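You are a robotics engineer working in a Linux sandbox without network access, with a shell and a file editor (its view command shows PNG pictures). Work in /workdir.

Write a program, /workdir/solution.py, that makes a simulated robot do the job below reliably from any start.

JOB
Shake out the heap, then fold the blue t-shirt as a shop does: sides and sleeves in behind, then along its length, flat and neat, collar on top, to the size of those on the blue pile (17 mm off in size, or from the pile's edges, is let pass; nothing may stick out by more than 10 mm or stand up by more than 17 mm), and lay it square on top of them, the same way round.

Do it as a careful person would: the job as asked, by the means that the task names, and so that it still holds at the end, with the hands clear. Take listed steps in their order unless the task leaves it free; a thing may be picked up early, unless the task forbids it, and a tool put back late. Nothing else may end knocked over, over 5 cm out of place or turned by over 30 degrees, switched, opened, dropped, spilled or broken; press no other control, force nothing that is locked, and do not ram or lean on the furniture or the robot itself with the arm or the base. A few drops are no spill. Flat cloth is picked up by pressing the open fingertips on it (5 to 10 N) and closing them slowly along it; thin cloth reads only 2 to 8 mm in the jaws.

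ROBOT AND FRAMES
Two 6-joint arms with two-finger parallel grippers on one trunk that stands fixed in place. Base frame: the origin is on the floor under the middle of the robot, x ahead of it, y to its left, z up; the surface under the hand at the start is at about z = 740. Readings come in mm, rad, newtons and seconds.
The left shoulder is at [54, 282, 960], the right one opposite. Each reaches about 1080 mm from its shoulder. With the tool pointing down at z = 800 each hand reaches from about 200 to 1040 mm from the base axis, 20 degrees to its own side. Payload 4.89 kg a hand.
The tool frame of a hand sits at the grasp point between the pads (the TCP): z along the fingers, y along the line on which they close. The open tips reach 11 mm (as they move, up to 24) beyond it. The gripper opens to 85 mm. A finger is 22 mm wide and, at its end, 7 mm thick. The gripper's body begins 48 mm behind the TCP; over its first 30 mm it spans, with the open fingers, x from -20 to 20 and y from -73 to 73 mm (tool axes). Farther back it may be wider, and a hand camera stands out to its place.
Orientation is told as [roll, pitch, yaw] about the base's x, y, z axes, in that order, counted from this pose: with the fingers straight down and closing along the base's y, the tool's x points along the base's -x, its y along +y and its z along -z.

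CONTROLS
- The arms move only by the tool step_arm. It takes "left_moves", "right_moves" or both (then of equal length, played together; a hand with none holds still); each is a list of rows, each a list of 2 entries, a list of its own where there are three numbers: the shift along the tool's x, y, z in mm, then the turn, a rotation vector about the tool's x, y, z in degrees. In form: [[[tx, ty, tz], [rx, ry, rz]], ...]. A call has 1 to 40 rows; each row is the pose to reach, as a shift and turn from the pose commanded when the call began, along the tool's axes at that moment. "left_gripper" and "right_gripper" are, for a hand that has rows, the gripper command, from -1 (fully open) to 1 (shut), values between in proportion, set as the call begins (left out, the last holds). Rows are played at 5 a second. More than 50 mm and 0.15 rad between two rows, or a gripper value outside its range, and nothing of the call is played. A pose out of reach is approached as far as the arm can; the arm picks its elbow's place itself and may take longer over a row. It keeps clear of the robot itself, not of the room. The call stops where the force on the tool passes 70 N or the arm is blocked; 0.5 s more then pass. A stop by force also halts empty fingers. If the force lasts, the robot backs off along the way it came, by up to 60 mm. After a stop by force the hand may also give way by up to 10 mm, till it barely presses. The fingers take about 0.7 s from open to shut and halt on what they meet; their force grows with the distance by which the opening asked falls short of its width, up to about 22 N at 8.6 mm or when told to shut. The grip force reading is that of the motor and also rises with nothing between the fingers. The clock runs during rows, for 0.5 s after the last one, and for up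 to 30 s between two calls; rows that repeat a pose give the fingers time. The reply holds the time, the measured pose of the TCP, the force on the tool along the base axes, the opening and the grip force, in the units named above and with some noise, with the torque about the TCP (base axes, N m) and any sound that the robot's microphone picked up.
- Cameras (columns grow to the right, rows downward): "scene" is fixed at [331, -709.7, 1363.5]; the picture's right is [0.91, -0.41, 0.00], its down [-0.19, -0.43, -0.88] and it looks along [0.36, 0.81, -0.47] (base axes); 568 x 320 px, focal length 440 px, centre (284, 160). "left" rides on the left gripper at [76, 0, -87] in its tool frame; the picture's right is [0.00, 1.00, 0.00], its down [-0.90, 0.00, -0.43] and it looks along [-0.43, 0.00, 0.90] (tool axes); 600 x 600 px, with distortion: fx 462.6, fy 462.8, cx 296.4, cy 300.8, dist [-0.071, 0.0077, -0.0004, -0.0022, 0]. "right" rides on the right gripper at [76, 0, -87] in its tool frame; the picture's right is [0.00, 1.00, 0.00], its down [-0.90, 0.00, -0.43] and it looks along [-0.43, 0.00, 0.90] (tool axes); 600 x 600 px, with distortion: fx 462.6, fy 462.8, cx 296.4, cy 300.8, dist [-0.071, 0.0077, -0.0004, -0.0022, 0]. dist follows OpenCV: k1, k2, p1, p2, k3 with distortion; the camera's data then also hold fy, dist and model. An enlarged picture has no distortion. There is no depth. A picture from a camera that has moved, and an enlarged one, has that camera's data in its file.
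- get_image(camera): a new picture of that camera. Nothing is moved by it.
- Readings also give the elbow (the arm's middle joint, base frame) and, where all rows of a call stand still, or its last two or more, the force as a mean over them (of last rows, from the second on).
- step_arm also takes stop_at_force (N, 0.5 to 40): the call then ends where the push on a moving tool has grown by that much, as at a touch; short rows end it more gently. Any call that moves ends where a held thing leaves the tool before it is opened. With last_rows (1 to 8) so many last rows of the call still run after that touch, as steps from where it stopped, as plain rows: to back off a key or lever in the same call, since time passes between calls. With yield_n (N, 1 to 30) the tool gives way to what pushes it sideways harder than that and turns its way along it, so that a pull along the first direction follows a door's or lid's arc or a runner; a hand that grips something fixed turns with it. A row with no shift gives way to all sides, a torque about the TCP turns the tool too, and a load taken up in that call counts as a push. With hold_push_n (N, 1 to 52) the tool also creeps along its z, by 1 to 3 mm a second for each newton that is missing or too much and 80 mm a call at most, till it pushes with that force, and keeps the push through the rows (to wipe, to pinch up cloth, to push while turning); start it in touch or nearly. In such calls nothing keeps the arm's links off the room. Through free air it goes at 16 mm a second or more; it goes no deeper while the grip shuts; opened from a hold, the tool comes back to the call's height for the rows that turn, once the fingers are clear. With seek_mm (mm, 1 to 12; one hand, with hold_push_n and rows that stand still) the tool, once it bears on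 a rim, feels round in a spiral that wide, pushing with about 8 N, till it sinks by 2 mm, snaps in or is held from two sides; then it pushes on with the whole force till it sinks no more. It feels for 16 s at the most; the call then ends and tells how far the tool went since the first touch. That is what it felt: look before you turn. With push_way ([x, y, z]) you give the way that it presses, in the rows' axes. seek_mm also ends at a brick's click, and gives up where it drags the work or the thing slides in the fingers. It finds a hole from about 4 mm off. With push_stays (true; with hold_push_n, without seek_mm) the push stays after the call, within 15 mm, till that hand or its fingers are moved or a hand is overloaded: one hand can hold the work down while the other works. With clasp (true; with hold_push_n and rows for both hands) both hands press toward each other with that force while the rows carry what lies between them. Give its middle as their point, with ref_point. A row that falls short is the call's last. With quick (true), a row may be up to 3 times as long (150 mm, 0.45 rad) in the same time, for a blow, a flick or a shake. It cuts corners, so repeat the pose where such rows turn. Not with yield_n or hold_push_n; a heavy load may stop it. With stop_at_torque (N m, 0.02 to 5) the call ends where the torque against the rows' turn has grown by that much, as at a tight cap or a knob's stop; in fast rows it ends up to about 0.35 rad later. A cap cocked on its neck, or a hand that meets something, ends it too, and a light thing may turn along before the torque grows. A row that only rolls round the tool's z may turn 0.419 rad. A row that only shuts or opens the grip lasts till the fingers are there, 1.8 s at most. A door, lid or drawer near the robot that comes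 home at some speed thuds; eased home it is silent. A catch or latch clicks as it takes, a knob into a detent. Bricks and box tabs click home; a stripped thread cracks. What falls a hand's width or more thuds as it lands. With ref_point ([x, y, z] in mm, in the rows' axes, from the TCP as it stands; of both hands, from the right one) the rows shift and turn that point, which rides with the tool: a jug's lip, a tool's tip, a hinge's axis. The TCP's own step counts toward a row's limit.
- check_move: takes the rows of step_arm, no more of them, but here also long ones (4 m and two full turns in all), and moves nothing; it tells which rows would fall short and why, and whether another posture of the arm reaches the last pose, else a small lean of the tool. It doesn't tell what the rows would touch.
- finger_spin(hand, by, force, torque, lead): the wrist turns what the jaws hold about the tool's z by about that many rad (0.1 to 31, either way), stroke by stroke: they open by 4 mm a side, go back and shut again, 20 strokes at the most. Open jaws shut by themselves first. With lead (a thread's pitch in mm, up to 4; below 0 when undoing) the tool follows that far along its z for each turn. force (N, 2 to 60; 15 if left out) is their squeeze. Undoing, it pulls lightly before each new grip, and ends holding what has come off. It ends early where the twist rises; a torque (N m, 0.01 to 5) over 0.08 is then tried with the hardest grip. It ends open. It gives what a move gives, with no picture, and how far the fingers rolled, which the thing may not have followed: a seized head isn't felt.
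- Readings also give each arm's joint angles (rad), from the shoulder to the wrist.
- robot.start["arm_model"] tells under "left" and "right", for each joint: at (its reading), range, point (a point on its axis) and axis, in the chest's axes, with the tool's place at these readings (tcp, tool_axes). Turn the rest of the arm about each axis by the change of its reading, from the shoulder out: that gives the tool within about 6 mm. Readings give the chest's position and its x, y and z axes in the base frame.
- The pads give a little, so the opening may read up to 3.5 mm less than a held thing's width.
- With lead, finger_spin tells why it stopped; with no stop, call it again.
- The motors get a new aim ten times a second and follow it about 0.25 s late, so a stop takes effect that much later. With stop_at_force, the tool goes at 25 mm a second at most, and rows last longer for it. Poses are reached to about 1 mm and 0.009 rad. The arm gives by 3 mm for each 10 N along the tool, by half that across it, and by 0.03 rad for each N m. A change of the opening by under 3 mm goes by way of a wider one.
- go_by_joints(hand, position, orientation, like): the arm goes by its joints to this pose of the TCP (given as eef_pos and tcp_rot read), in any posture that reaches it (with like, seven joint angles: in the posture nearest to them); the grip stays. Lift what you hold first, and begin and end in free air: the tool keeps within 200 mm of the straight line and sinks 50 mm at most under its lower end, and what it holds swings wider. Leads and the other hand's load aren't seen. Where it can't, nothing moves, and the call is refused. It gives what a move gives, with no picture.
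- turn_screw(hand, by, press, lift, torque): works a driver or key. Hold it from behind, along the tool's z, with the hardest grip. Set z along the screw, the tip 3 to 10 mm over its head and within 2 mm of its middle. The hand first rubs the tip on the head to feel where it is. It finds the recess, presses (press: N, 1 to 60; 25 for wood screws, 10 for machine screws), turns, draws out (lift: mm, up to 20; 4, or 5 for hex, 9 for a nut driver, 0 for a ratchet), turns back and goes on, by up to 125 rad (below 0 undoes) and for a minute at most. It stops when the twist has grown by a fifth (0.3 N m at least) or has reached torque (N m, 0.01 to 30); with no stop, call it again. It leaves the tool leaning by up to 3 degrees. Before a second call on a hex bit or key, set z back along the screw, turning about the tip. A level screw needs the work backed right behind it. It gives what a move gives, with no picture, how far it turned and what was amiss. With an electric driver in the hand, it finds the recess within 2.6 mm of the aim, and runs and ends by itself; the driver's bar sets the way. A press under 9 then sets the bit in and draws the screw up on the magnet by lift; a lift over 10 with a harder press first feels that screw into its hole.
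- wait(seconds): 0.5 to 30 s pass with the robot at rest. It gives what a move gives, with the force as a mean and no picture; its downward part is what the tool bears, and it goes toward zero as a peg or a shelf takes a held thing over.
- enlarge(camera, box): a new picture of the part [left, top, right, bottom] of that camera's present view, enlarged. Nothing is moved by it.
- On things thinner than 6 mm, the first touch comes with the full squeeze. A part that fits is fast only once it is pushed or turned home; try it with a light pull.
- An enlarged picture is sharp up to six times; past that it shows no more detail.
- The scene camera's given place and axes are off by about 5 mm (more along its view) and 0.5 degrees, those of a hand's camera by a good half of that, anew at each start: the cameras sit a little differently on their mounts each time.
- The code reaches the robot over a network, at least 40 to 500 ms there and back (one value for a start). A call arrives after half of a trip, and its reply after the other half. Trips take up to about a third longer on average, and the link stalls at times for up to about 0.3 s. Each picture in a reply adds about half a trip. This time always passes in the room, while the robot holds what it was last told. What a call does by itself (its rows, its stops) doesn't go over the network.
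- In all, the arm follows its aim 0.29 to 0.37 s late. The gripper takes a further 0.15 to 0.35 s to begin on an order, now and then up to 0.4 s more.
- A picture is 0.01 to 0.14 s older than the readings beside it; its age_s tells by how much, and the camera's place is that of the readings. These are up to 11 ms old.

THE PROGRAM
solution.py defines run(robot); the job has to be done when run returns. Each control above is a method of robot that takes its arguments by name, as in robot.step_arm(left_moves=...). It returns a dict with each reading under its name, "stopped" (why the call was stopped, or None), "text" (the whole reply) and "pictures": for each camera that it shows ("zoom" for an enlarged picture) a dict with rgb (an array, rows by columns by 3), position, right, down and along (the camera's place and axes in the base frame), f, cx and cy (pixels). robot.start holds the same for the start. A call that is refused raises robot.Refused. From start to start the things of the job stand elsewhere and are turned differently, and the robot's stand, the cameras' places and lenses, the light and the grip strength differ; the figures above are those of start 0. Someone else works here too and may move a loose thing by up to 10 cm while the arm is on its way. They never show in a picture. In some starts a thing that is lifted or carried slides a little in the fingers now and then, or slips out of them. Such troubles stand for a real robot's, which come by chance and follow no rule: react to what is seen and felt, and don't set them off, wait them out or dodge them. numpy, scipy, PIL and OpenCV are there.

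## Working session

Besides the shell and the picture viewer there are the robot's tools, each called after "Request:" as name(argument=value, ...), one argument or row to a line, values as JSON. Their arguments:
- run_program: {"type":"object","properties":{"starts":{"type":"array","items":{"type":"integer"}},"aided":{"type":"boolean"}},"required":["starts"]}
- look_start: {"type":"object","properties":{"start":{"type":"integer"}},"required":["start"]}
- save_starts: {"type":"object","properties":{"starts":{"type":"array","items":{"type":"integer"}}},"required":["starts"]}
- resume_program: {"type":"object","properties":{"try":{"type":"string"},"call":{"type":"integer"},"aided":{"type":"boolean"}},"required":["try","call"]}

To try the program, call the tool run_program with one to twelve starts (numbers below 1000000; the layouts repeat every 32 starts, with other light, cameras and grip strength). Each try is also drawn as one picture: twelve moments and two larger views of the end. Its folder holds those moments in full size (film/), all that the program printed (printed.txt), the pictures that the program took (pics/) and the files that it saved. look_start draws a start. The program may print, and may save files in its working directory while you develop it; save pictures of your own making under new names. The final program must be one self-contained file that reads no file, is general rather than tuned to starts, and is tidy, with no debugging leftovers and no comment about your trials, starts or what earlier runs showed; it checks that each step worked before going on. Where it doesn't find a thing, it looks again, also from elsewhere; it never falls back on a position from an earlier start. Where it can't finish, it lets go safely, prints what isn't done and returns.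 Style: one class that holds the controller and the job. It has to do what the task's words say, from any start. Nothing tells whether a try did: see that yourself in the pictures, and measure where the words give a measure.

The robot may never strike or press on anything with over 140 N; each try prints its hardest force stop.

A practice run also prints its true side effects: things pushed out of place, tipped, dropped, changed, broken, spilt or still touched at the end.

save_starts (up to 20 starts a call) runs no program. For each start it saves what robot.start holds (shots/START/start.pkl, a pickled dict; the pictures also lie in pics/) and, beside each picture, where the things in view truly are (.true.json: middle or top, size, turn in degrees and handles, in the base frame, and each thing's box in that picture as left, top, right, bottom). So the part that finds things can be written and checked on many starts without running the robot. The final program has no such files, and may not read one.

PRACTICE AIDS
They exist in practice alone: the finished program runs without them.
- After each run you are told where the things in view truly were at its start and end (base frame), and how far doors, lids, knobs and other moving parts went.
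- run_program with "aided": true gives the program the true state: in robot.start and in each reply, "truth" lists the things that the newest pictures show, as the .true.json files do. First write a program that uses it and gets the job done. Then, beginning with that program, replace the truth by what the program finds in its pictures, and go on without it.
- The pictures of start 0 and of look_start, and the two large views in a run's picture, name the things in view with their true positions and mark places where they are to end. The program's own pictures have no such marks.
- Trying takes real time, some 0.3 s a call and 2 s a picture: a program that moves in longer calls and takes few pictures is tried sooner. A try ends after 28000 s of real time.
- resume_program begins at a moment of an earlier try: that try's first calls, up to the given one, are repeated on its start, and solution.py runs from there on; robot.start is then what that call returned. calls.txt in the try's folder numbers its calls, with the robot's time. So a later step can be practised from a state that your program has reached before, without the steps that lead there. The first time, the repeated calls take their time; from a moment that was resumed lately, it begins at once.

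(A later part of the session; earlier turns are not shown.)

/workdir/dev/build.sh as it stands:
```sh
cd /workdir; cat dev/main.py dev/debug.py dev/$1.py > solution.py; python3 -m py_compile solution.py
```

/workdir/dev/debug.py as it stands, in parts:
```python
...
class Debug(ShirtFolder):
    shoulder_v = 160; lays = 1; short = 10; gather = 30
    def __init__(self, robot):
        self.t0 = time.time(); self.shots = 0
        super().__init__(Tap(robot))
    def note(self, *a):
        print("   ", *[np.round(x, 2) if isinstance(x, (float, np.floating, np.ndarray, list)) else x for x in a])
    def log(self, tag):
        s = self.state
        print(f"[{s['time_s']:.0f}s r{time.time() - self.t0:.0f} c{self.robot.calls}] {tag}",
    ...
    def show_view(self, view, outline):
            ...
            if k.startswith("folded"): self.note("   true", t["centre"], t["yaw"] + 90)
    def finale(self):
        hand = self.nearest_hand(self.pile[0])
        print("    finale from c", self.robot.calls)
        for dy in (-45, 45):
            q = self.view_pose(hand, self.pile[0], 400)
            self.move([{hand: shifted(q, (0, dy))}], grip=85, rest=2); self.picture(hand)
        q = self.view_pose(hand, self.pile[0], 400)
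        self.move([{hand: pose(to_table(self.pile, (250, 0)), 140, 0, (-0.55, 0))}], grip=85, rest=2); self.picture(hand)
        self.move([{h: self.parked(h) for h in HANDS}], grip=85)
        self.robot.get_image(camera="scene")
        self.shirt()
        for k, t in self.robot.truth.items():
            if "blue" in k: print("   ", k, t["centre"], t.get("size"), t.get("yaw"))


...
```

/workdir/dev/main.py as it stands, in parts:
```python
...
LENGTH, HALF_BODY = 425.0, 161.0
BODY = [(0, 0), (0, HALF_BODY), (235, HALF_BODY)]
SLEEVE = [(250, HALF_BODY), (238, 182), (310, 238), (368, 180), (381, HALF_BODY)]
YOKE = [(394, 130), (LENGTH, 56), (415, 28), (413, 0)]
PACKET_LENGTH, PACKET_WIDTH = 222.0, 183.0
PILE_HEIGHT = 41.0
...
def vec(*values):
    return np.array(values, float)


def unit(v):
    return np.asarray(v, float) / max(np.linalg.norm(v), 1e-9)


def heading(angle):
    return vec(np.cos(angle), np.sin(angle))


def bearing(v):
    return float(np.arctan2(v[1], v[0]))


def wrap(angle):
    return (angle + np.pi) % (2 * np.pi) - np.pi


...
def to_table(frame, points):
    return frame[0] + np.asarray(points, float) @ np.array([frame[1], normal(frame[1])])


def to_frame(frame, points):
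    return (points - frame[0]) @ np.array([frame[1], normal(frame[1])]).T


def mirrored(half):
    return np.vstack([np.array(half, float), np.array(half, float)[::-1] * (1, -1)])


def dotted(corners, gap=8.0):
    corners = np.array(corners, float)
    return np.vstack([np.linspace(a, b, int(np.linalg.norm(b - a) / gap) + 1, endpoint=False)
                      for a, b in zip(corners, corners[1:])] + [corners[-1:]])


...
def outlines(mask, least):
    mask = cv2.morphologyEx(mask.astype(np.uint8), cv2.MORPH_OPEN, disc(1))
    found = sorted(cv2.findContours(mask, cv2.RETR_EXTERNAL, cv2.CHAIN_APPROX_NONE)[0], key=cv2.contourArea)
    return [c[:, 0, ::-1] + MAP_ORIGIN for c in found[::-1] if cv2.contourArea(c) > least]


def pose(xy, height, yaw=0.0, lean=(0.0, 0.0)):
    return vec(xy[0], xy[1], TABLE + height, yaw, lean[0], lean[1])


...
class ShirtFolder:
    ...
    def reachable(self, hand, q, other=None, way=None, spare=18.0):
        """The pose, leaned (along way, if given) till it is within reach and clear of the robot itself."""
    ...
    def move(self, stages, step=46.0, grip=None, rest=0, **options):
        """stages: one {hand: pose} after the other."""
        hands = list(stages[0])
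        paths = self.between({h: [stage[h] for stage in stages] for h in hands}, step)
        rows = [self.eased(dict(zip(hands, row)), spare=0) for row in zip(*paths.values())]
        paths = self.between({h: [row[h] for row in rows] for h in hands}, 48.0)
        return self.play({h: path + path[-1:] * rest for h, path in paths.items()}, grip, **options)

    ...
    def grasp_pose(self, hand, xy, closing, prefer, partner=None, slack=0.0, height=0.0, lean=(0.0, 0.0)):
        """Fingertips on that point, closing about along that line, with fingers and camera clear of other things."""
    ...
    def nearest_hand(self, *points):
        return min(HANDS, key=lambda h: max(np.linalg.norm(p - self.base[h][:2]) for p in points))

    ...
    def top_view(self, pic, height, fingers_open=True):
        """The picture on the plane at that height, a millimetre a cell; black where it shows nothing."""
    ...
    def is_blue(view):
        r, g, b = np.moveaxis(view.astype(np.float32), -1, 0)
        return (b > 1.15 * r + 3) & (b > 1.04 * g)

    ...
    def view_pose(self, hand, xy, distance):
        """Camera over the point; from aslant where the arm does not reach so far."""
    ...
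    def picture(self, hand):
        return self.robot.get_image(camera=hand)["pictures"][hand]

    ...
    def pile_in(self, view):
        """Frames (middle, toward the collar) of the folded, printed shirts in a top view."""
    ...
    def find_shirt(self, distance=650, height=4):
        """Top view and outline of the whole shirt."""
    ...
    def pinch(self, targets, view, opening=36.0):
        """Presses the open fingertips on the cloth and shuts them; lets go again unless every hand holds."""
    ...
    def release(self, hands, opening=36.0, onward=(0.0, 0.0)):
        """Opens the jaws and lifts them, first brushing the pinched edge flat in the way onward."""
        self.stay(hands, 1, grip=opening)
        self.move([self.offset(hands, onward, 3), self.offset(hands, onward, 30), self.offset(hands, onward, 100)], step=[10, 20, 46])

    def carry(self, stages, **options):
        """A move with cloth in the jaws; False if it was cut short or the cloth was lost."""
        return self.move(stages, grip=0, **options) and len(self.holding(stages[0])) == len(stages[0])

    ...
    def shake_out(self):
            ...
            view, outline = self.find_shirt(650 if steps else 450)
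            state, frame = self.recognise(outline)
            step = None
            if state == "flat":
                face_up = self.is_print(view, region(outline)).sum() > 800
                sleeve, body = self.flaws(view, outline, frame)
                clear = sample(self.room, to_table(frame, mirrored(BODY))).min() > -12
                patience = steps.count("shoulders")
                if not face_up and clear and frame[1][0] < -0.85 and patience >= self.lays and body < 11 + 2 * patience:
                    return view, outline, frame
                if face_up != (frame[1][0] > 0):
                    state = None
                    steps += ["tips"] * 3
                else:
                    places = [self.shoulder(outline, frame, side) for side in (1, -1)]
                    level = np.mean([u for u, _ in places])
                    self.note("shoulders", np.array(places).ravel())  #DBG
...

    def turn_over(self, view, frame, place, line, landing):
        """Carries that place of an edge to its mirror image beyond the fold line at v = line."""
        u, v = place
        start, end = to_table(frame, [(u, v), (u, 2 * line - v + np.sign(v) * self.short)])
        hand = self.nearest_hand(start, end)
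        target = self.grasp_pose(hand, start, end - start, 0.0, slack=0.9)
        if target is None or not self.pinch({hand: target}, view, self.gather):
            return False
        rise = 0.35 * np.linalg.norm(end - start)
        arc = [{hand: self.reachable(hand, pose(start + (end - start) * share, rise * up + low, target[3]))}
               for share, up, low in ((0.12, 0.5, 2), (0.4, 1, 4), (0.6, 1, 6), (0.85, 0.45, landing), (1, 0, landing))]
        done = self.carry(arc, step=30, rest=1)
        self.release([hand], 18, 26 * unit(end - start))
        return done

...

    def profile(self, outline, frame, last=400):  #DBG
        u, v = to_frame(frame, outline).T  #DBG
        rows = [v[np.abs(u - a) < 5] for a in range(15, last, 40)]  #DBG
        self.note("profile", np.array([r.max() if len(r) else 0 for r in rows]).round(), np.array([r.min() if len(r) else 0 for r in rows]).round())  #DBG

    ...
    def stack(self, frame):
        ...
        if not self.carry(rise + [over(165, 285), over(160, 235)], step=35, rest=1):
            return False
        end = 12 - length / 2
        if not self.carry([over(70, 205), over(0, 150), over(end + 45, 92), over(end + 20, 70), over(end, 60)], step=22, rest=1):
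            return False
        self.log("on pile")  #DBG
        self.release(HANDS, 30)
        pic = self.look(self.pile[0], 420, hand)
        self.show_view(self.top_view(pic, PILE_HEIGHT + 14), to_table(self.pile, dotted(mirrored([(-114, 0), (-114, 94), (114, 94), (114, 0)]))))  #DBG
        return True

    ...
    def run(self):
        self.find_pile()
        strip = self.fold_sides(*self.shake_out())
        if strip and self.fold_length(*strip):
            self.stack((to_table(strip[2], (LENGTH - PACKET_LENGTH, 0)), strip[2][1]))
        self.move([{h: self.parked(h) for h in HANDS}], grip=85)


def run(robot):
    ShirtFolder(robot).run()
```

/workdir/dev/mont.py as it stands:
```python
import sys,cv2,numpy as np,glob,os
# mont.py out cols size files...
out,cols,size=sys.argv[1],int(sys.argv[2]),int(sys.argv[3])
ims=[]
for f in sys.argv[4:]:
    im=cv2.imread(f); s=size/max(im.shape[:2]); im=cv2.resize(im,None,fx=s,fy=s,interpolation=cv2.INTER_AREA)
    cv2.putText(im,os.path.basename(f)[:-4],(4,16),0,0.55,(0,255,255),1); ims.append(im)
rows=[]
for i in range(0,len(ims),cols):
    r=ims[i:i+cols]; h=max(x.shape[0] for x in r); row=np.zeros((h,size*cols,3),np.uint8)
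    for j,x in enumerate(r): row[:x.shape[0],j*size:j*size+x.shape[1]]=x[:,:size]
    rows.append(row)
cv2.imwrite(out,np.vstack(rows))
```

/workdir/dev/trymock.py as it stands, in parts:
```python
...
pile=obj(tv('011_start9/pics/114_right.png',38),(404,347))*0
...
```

```bash
cd /workdir; cat runs/017_start0/log.txt | cut -c1-230; python3 dev/mont.py view/m.png 4 400 runs/017_start0/top*.png $(ls runs/017_start0/pics/*t.png | tail -2)
```

```text
    survey pile [411.81 -86.92] 8.04 shirt [ 534.52 -429.86] {'collar near': ([708.0, -412.0], -168), 'collar far': ([716.0, -436.0], 180), 'open': ([316.0, -420.0], -4)}
       true [406. -86. 771.] 7.0
       true [418. -76. 750.] 5.0
    view 1 c 5 origin [264.0, -747.0]
    truth top 38.0 open 0.91 c [514.0, -447.0, 745.0] own [[682, -236, 751], [761, -528, 758], [452, -613, 771], [356, -273, 741]] neck [324.0, -516.0, 742.0]
    view 2 c 7 origin [262.0, -747.0]
    truth top 38.0 open 0.91 c [514.0, -447.0, 745.0] own [[682, -236, 751], [761, -528, 758], [452, -613, 771], [356, -273, 741]] neck [324.0, -516.0, 742.0]
    view 3 c 9 origin [245.0, -748.0]
    truth top 38.0 open 0.91 c [514.0, -447.0, 745.0] own [[682, -236, 751], [761, -528, 758], [452, -613, 771], [356, -273, 741]] neck [324.0, -516.0, 742.0]
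    view 4 c 11 origin [242.0, -748.0]
    truth top 38.0 open 0.91 c [514.0, -447.0, 745.0] own [[682, -236, 751], [761, -528, 758], [452, -613, 771], [356, -273, 741]] neck [324.0, -516.0, 742.0]
    fit 0.92 0.99
    sleeves [1977 3503] [193.15 217.66] hem [-0. -1. -1. -1. -0. -1. -0. -0.  0.  1.  1.] sides -12.14 1.51 yoke [382. 398. 417. 429. 434. 412. 394.]
    shoulders [ 377.25  145.    368.68 -145.  ]
    changed left 0.0 0.0
    changed right 0.01 0.0
[137s r118 c18] pinched l:[342, -346, 4] L0.22 F[1.8, 0.0, 4.7] w2.4 g22.2 r:[410, -626, 2] L0.00 F[1.1, 0.3, 5.1] w2.7 g22.0
[144s r215 c20] taut 318 l:[621, -268, 436] L0.52 F[0.5, -0.7, -0.4] w2.4 g21.7 r:[688, -581, 439] L0.00 F[0.1, 0.6, -0.2] w2.7 g21.4
[152s r325 c23] laid l:[311, -336, 7] L0.31 F[0.3, -0.6, -0.1] w2.4 g21.8 r:[375, -642, 8] L0.00 F[0.2, 0.2, 0.4] w2.7 g22.0
[156s r340 c25] step shoulders l:[310, -336, 107] L0.55 F[0.2, -0.2, -0.1] w36.5 g0.0 r:[376, -642, 107] L0.00 F[0.1, 0.2, 0.4] w36.0 g0.1
    view 5 c 27 origin [212.0, -768.0]
    truth top 28.0 open 0.95 c [483.0, -461.0, 744.0] own [[651, -246, 749], [739, -548, 754], [473, -671, 751], [322, -264, 742]] neck [298.0, -522.0, 742.0]
    fit 1.0 1.0
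    sleeves [4254 5984] [219.77 241.63] hem [-2. -2. -2. -1. -1. -1. -1. -1. -1. -1. -1.] sides -0.5 1.79 yoke [379. 395. 411. 417. 428. 410. 394.]
    changed right 0.0 0.0
[170s r430 c32] pinched l:[434, 502, 396] L0.00 F[-0.1, -0.2, -0.2] w30.0 g0.1 r:[731, -554, 2] L0.00 F[1.0, 1.6, 6.5] w1.5 g21.5
    view 6 c 37 origin [208.0, -764.0]
    truth top 28.0 open 0.88 c [487.0, -455.0, 745.0] own [[660, -250, 748], [694, -447, 762], [486, -659, 749], [322, -263, 741]] neck [299.0, -523.0, 742.0]
    corner (np.float64(13.13874366683613), np.float64(155.76832570266387)) cuff 264.36 200.27
    changed right 0.02 0.0
[189s r599 c42] pinched l:[434, 502, 396] L0.00 F[-0.3, 0.1, 0.3] w30.6 g0.1 r:[500, -664, 2] L0.01 F[-1.4, 1.7, 7.9] w2.2 g21.4
    view 7 c 47 origin [209.0, -726.0]
    truth top 30.0 open 0.79 c [484.0, -441.0, 745.0] own [[660, -250, 748], [693, -448, 761], [427, -472, 748], [322, -263, 741]] neck [299.0, -523.0, 742.0]
    first side [111.36 110.83]
    profile [102. 107. 112. 116. 116. 115. 112. 109. 106. 101.] [-156. -155. -156. -156. -157. -157. -204. -229. -226. -150.]
    changed right 0.0 0.03
[208s r739 c52] pinched l:[433, 502, 396] L0.00 F[-0.9, -0.6, -0.2] w30.3 g0.1 r:[656, -258, 2] L0.01 F[0.3, -1.2, 6.4] w2.4 g21.8
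    view 8 c 57 origin [213.0, -728.0]
    truth top 30.0 open 0.66 c [494.0, -447.0, 747.0] own [[701, -405, 750], [695, -441, 762], [432, -468, 748], [373, -264, 745]] neck [303.0, -517.0, 742.0]
    corner (np.float64(5.649536748361289), np.float64(-149.0838198987957)) cuff 258.97 209.41
    changed right 0.0 0.01
[226s r798 c62] pinched l:[434, 502, 396] L0.00 F[0.0, -1.1, 0.3] w29.6 g0.0 r:[394, -268, 2] L0.00 F[0.7, -1.3, 6.6] w2.9 g21.2
    view 9 c 67 origin [213.0, -760.0]
    truth top 32.0 open 0.54 c [500.0, -468.0, 748.0] own [[696, -406, 751], [695, -441, 762], [432, -469, 747], [452, -540, 772]] neck [304.0, -514.0, 742.0]
    sides [107.11 109.61] [-88.17 -79.59] widths [195.29 189.21]
    profile [ 97. 103. 109. 113. 114. 113. 110. 107. 103.  96.] [-80. -84. -86. -90. -89. -88. -84. -79. -75. -72.]
    changed left 0.0 0.01
    changed right 0.05 0.0
[248s r861 c73] pinched l:[690, -341, 6] L0.38 F[-1.1, -0.9, 6.8] w2.0 g22.1 r:[727, -474, 4] L0.15 F[-1.3, -1.0, 6.1] w2.5 g22.3
    hem fold [-10.97 -12.71] 424.47 395.77
    pile [409.53 -83.26] 7.95
    view 10 c 80 origin [110.0, -782.0]
    truth top 43.0 open 0.27 c [420.0, -491.0, 753.0] own [[323, -511, 744], [332, -548, 757], [438, -470, 747], [448, -545, 756]] neck [311.0, -521.0, 742.0]
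    packet 214.92 214.82
    profile [110. 102.  99.  94.  87.  56.] [-105. -103.  -99.  -93.  -89.   41.]
    changed left 0.07 0.0
    changed right 0.07 0.0
[281s r978 c87] pinched l:[479, -401, 10] L0.15 F[-1.3, -1.1, 6.8] w8.6 g21.4 r:[518, -526, 8] L0.15 F[0.9, 0.0, 6.2] w5.1 g21.6
[292s r1061 c89] on pile l:[306, -28, 57] L0.15 F[2.3, 0.8, 1.6] w8.2 g22.4 r:[324, -164, 59] L0.15 F[0.3, 0.9, -0.1] w4.2 g22.0
    view 11 c 93 origin [110.0, -383.0]
    truth top 76.0 open 0.31 c [389.0, -92.0, 793.0] own [[476, -34, 789], [481, -169, 792], [408, -88, 799], [403, -141, 788]] neck [507.0, -66.0, 783.0]
    finale from c 94
    truth top 76.0 open 0.31 c [389.0, -92.0, 793.0] own [[476, -34, 789], [481, -169, 792], [408, -88, 799], [403, -141, 788]] neck [507.0, -66.0, 783.0]
    blue t-shirt [389.0, -92.0, 793.0] None None
    folded blue t-shirt37 [406.0, -86.0, 771.0] [189.0, 229.0, 21.0] -83.0
    folded blue t-shirt36 [418.0, -76.0, 750.0] [189.0, 229.0, 21.0] -85.0
[314s r1106 c102] end l:[429, 501, 398] L0.00 F[-0.2, 0.0, 0.0] w85.1 g0.0 r:[430, -500, 398] L0.00 F[-0.1, 0.1, 0.9] w85.1 g0.0
```

View /workdir/view/m.png

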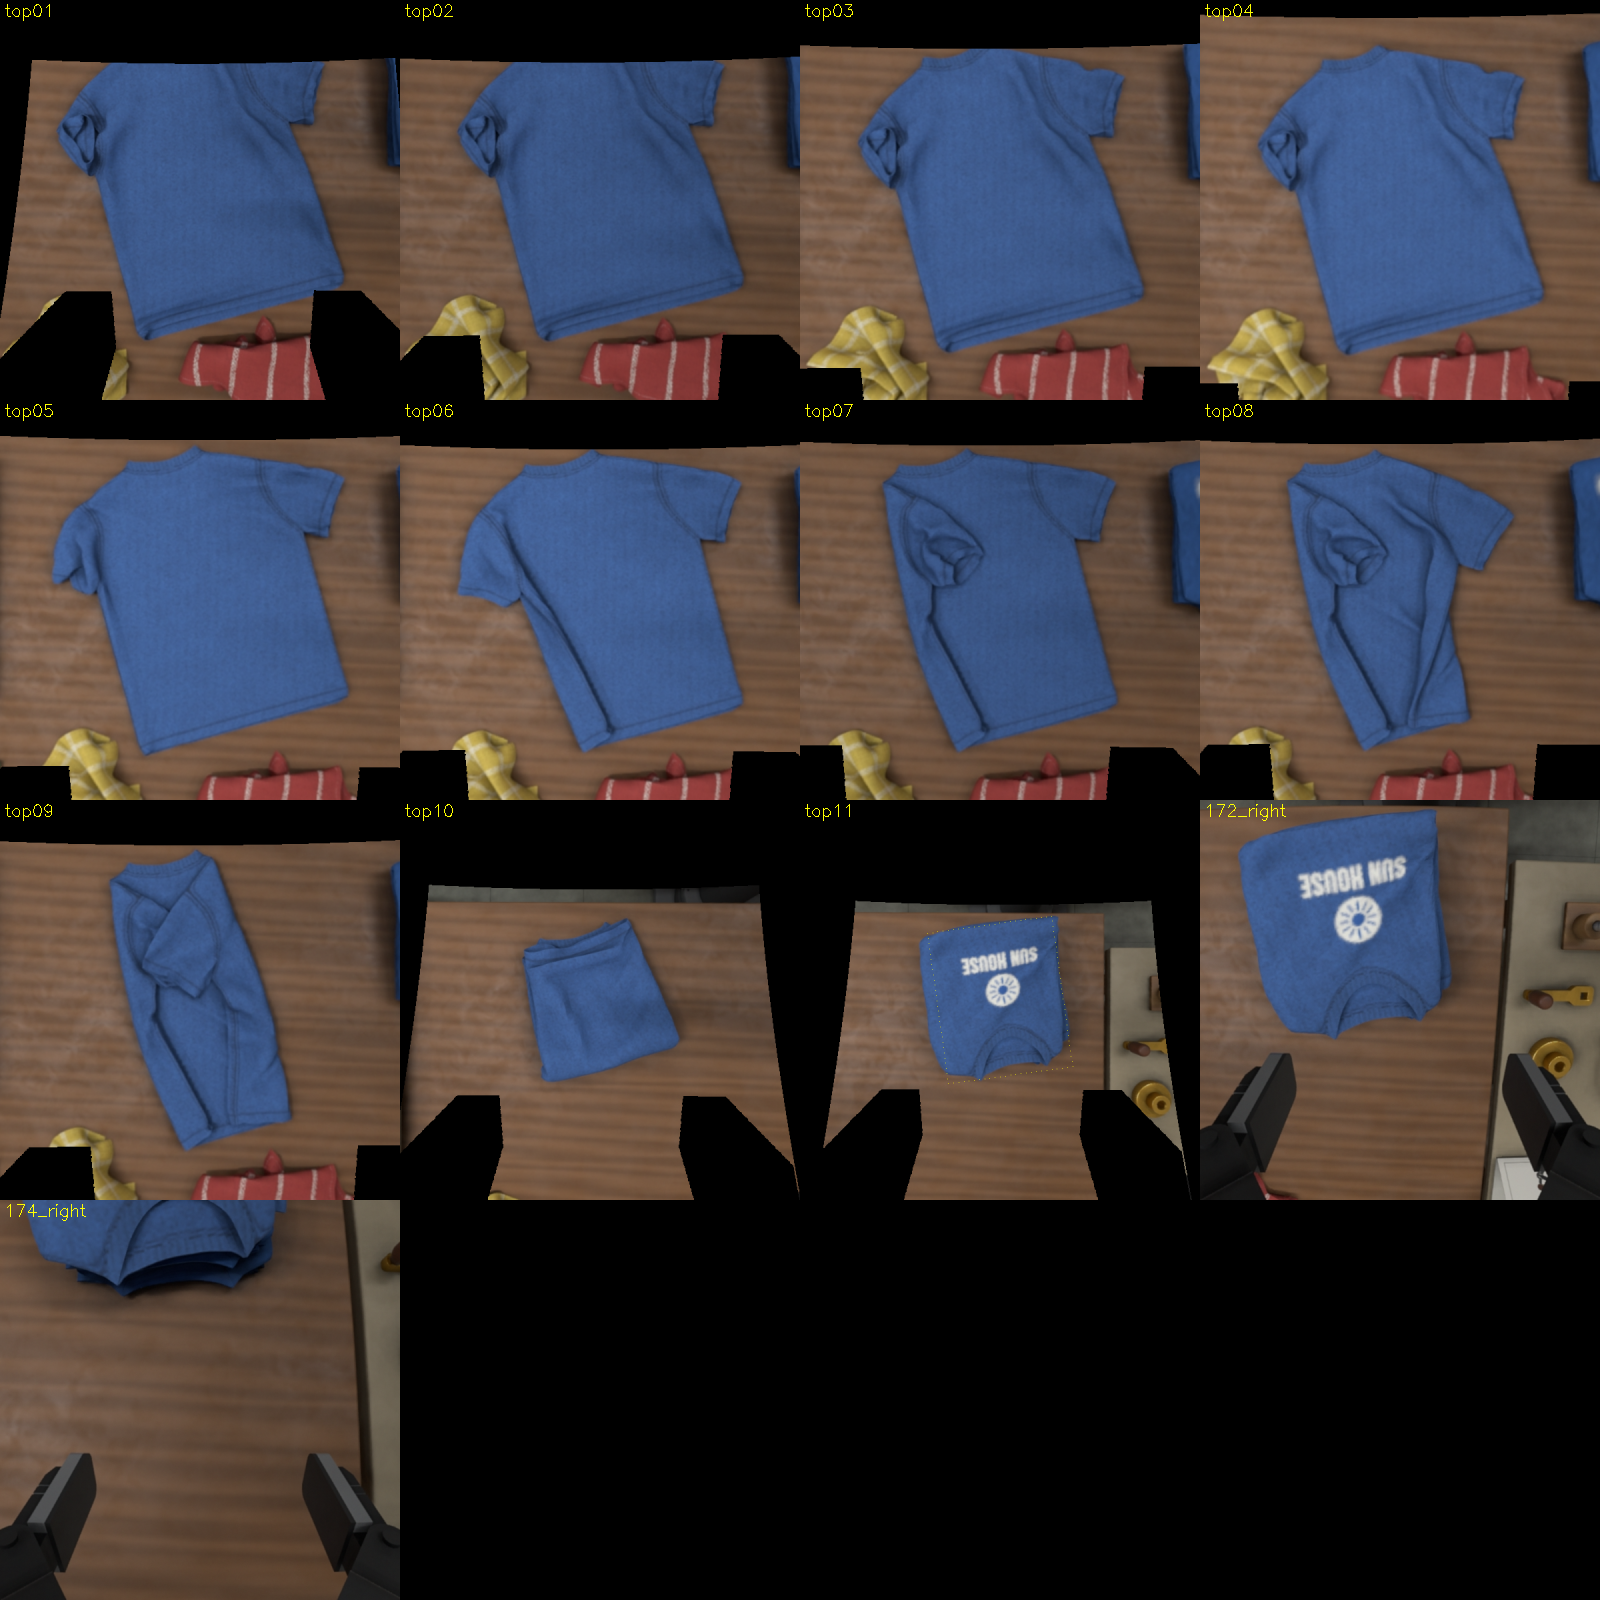

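```bash
cd /workdir; python3 - <<'E'
s=open('dev/main.py').read()
def sub(a,b):
    global s
    assert s.count(a)==1,(s.count(a),a)
    s=s.replace(a,b)
def cut(a,b,new):
    global s
    i,j=s.index(a),s.index(b); assert i<j
    s=s[:i]+new+s[j:]
sub("SLEEVE = [(250, HALF_BODY), (238, 182), (310, 238), (368, 180), (381, HALF_BODY)]","SLEEVE = [(250, HALF_BODY), (238, 182), (316, 239), (368, 180), (381, HALF_BODY)]")
cut("    def turn_over(self","    def profile(self",'''    def turn_over(self, view, frame, start, end, landing):
        """Carries that place of an edge over, in a low arc."""
        start, end = to_table(frame, [start, end])
        hand = self.nearest_hand(start, end)
        target = self.grasp_pose(hand, start, end - start, 0.0, slack=0.9)
        if target is None or not self.pinch({hand: target}, view, self.gather):
            return False
        rise = 0.35 * np.linalg.norm(end - start)
        arc = [{hand: self.reachable(hand, pose(start + (end - start) * share, rise * up + low, target[3]))}
               for share, up, low in ((0.12, 0.5, 2), (0.4, 1, 4), (0.6, 1, 6), (0.85, 0.45, landing), (1, 0, landing))]
        done = self.carry(arc, step=30, rest=1)
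        self.release([hand], 18, 26 * unit(end - start))
        return done

    def fold_side(self, view, outline, frame, side, line):
        """Folds that side in along v = line: first the seam near the hem, then the sleeve."""
        local = to_frame(frame, outline) * (1, side)
        seam = local[np.abs(local[:, 0] - self.seam_u) < 10, 1].max() - 7
        if not self.turn_over(view, frame, (self.seam_u, side * seam), (self.seam_u, 2 * line - side * (seam + 8)), 14):
            return False
        view, outline = self.find_shirt(600, 6)
        local = to_frame(frame, outline) * (1, side)
        local = local[(local[:, 0] > 215) & (local[:, 0] < 365)]
        u, v = local[local[:, 1].argmax()] + (0, -12)
        self.note("seam", seam, "cuff", u, v)  #DBG
        return self.turn_over(view, frame, (u, side * v), (self.cuff_u, 2 * line - side * 224), 16 if side > 0 else 22)

''')
sub("patience >= self.lays and body","sleeve > 4300 - 700 * patience and body")
sub("PACKET_LENGTH, PACKET_WIDTH = 222.0, 183.0","PACKET_LENGTH, PACKET_WIDTH = 222.0, 180.0")
sub('''        self.show_view(self.top_view(pic, PILE_HEIGHT + 14), to_table(self.pile, dotted(mirrored([(-114, 0), (-114, 94), (114, 94), (114, 0)]))))  #DBG
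''','''        self.show_result(pic)  #DBG
''')
open('dev/main.py','w').write(s)
d=open('dev/debug.py').read()
d=d.replace("shoulder_v = 160; lays = 1; short = 10; gather = 30","shoulder_v = 145; gather = 30; seam_u = 70; cuff_u = 305")
d=d.replace('''    def finale(self):
''','''    def show_result(self, pic):
        view = self.top_view(pic, PILE_HEIGHT + 14)
        self.show_view(view, to_table(self.pile, dotted(mirrored([(-114, 0), (-114, 94), (114, 94), (114, 0)]))))
        o = min(outlines(self.is_blue(view), 20000), key=lambda o: np.linalg.norm(o.mean(0) - self.pile[0]))
        u, v = to_frame(self.pile, o).T
        f = lambda a: np.round(a).astype(int).tolist()
        print("    RESULT left", f([v[np.abs(u - a) < 12].max() for a in range(-96, 97, 32)]), "right", f([v[np.abs(u - a) < 12].min() for a in range(-96, 97, 32)]),
              "near", f([u[np.abs(v - a) < 15].min() for a in range(-70, 71, 35)]), "far", f([u[np.abs(v - a) < 15].max() for a in range(-70, 71, 35)]))
        for fr in self.pile_in(self.top_view(pic, PILE_HEIGHT + 22)):
            self.note("RESULT print", to_frame(self.pile, fr[0]), np.degrees(wrap(bearing(fr[1]) - bearing(self.pile[1]))))
        t, p = self.robot.truth.get("blue t-shirt"), self.robot.truth.get("folded blue t-shirt37")
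        if t and p:
            fr = (vec(*p["centre"][:2]), heading(np.radians(p["yaw"] + 90)))
            print("    RESULT true top", t["top_z"] - 781, "corners", f(to_frame(fr, np.array(t["corners"])[:, :2])), "own", f(to_frame(fr, np.array(t["own_corners"])[:, :2])),
                  "neck", f(to_frame(fr, vec(*t["neck"][:2]))), "pile est", f(to_frame(fr, self.pile[0])), round(np.degrees(wrap(bearing(self.pile[1]) - bearing(fr[1]))), 1))
    def finale(self):
''')
d=d.replace('''        q = self.view_pose(hand, self.pile[0], 400)
        self.move([{hand: pose(to_table(self.pile, (250, 0)), 140, 0, (-0.55, 0))}], grip=85, rest=2); self.picture(hand)
''','''        self.move([{hand: pose(to_table(self.pile, (210, 0)), 130, 0, (-0.8, 0))}], grip=85, rest=2); self.picture(hand)
''')
open('dev/debug.py','w').write(d)
E
cat > dev/m1.py <<'E'
def main(job):
    log = job.log
    t0 = job.state["time_s"]
    def limited(tag):
        log(tag)
        if tag.startswith("step") and job.state["time_s"] > t0 + 260: raise RuntimeError("time")
    job.log = limited
    k = int(abs(job.state["left_eef_pos"][0]) * 10 + abs(job.state["right_eef_pos"][1]) * 10)
    job.seam_u = (50, 95)[k % 2]
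    print("VARIANT seam_u", job.seam_u)
    job.run()
    job.finale()
E
bash dev/build.sh m1; python3 dev/trymock.py 2>&1 | tail -12 | cut -c1-220
```

```text
    changed right 0.0 0.0
[168s r20 c99] pinched l:[480, 14, 8] L0.15 F[0, 0, 6] w3 g20 r:[480, -123, 8] L0.15 F[0, 0, 6] w3 g20
    hem fold [197.59 204.65] 424.02 181.91
    pile [417.93 349.52] -12.85
Traceback (most recent call last):
  File "<string>", line 1002, in run
  File "<string>", line 1016, in main
  File "<string>", line 901, in run
  File "<string>", line 869, in stack
  File "<string>", line 950, in show_view
AttributeError: 'NoneType' object has no attribute 'min'
[182s r21 c106] end l:[421, -49, 295] L0.23 F[0, 0, 0] w85.0 g20 r:[430, -500, 400] L0.00 F[0, 0, 0] w85.0 g20
```

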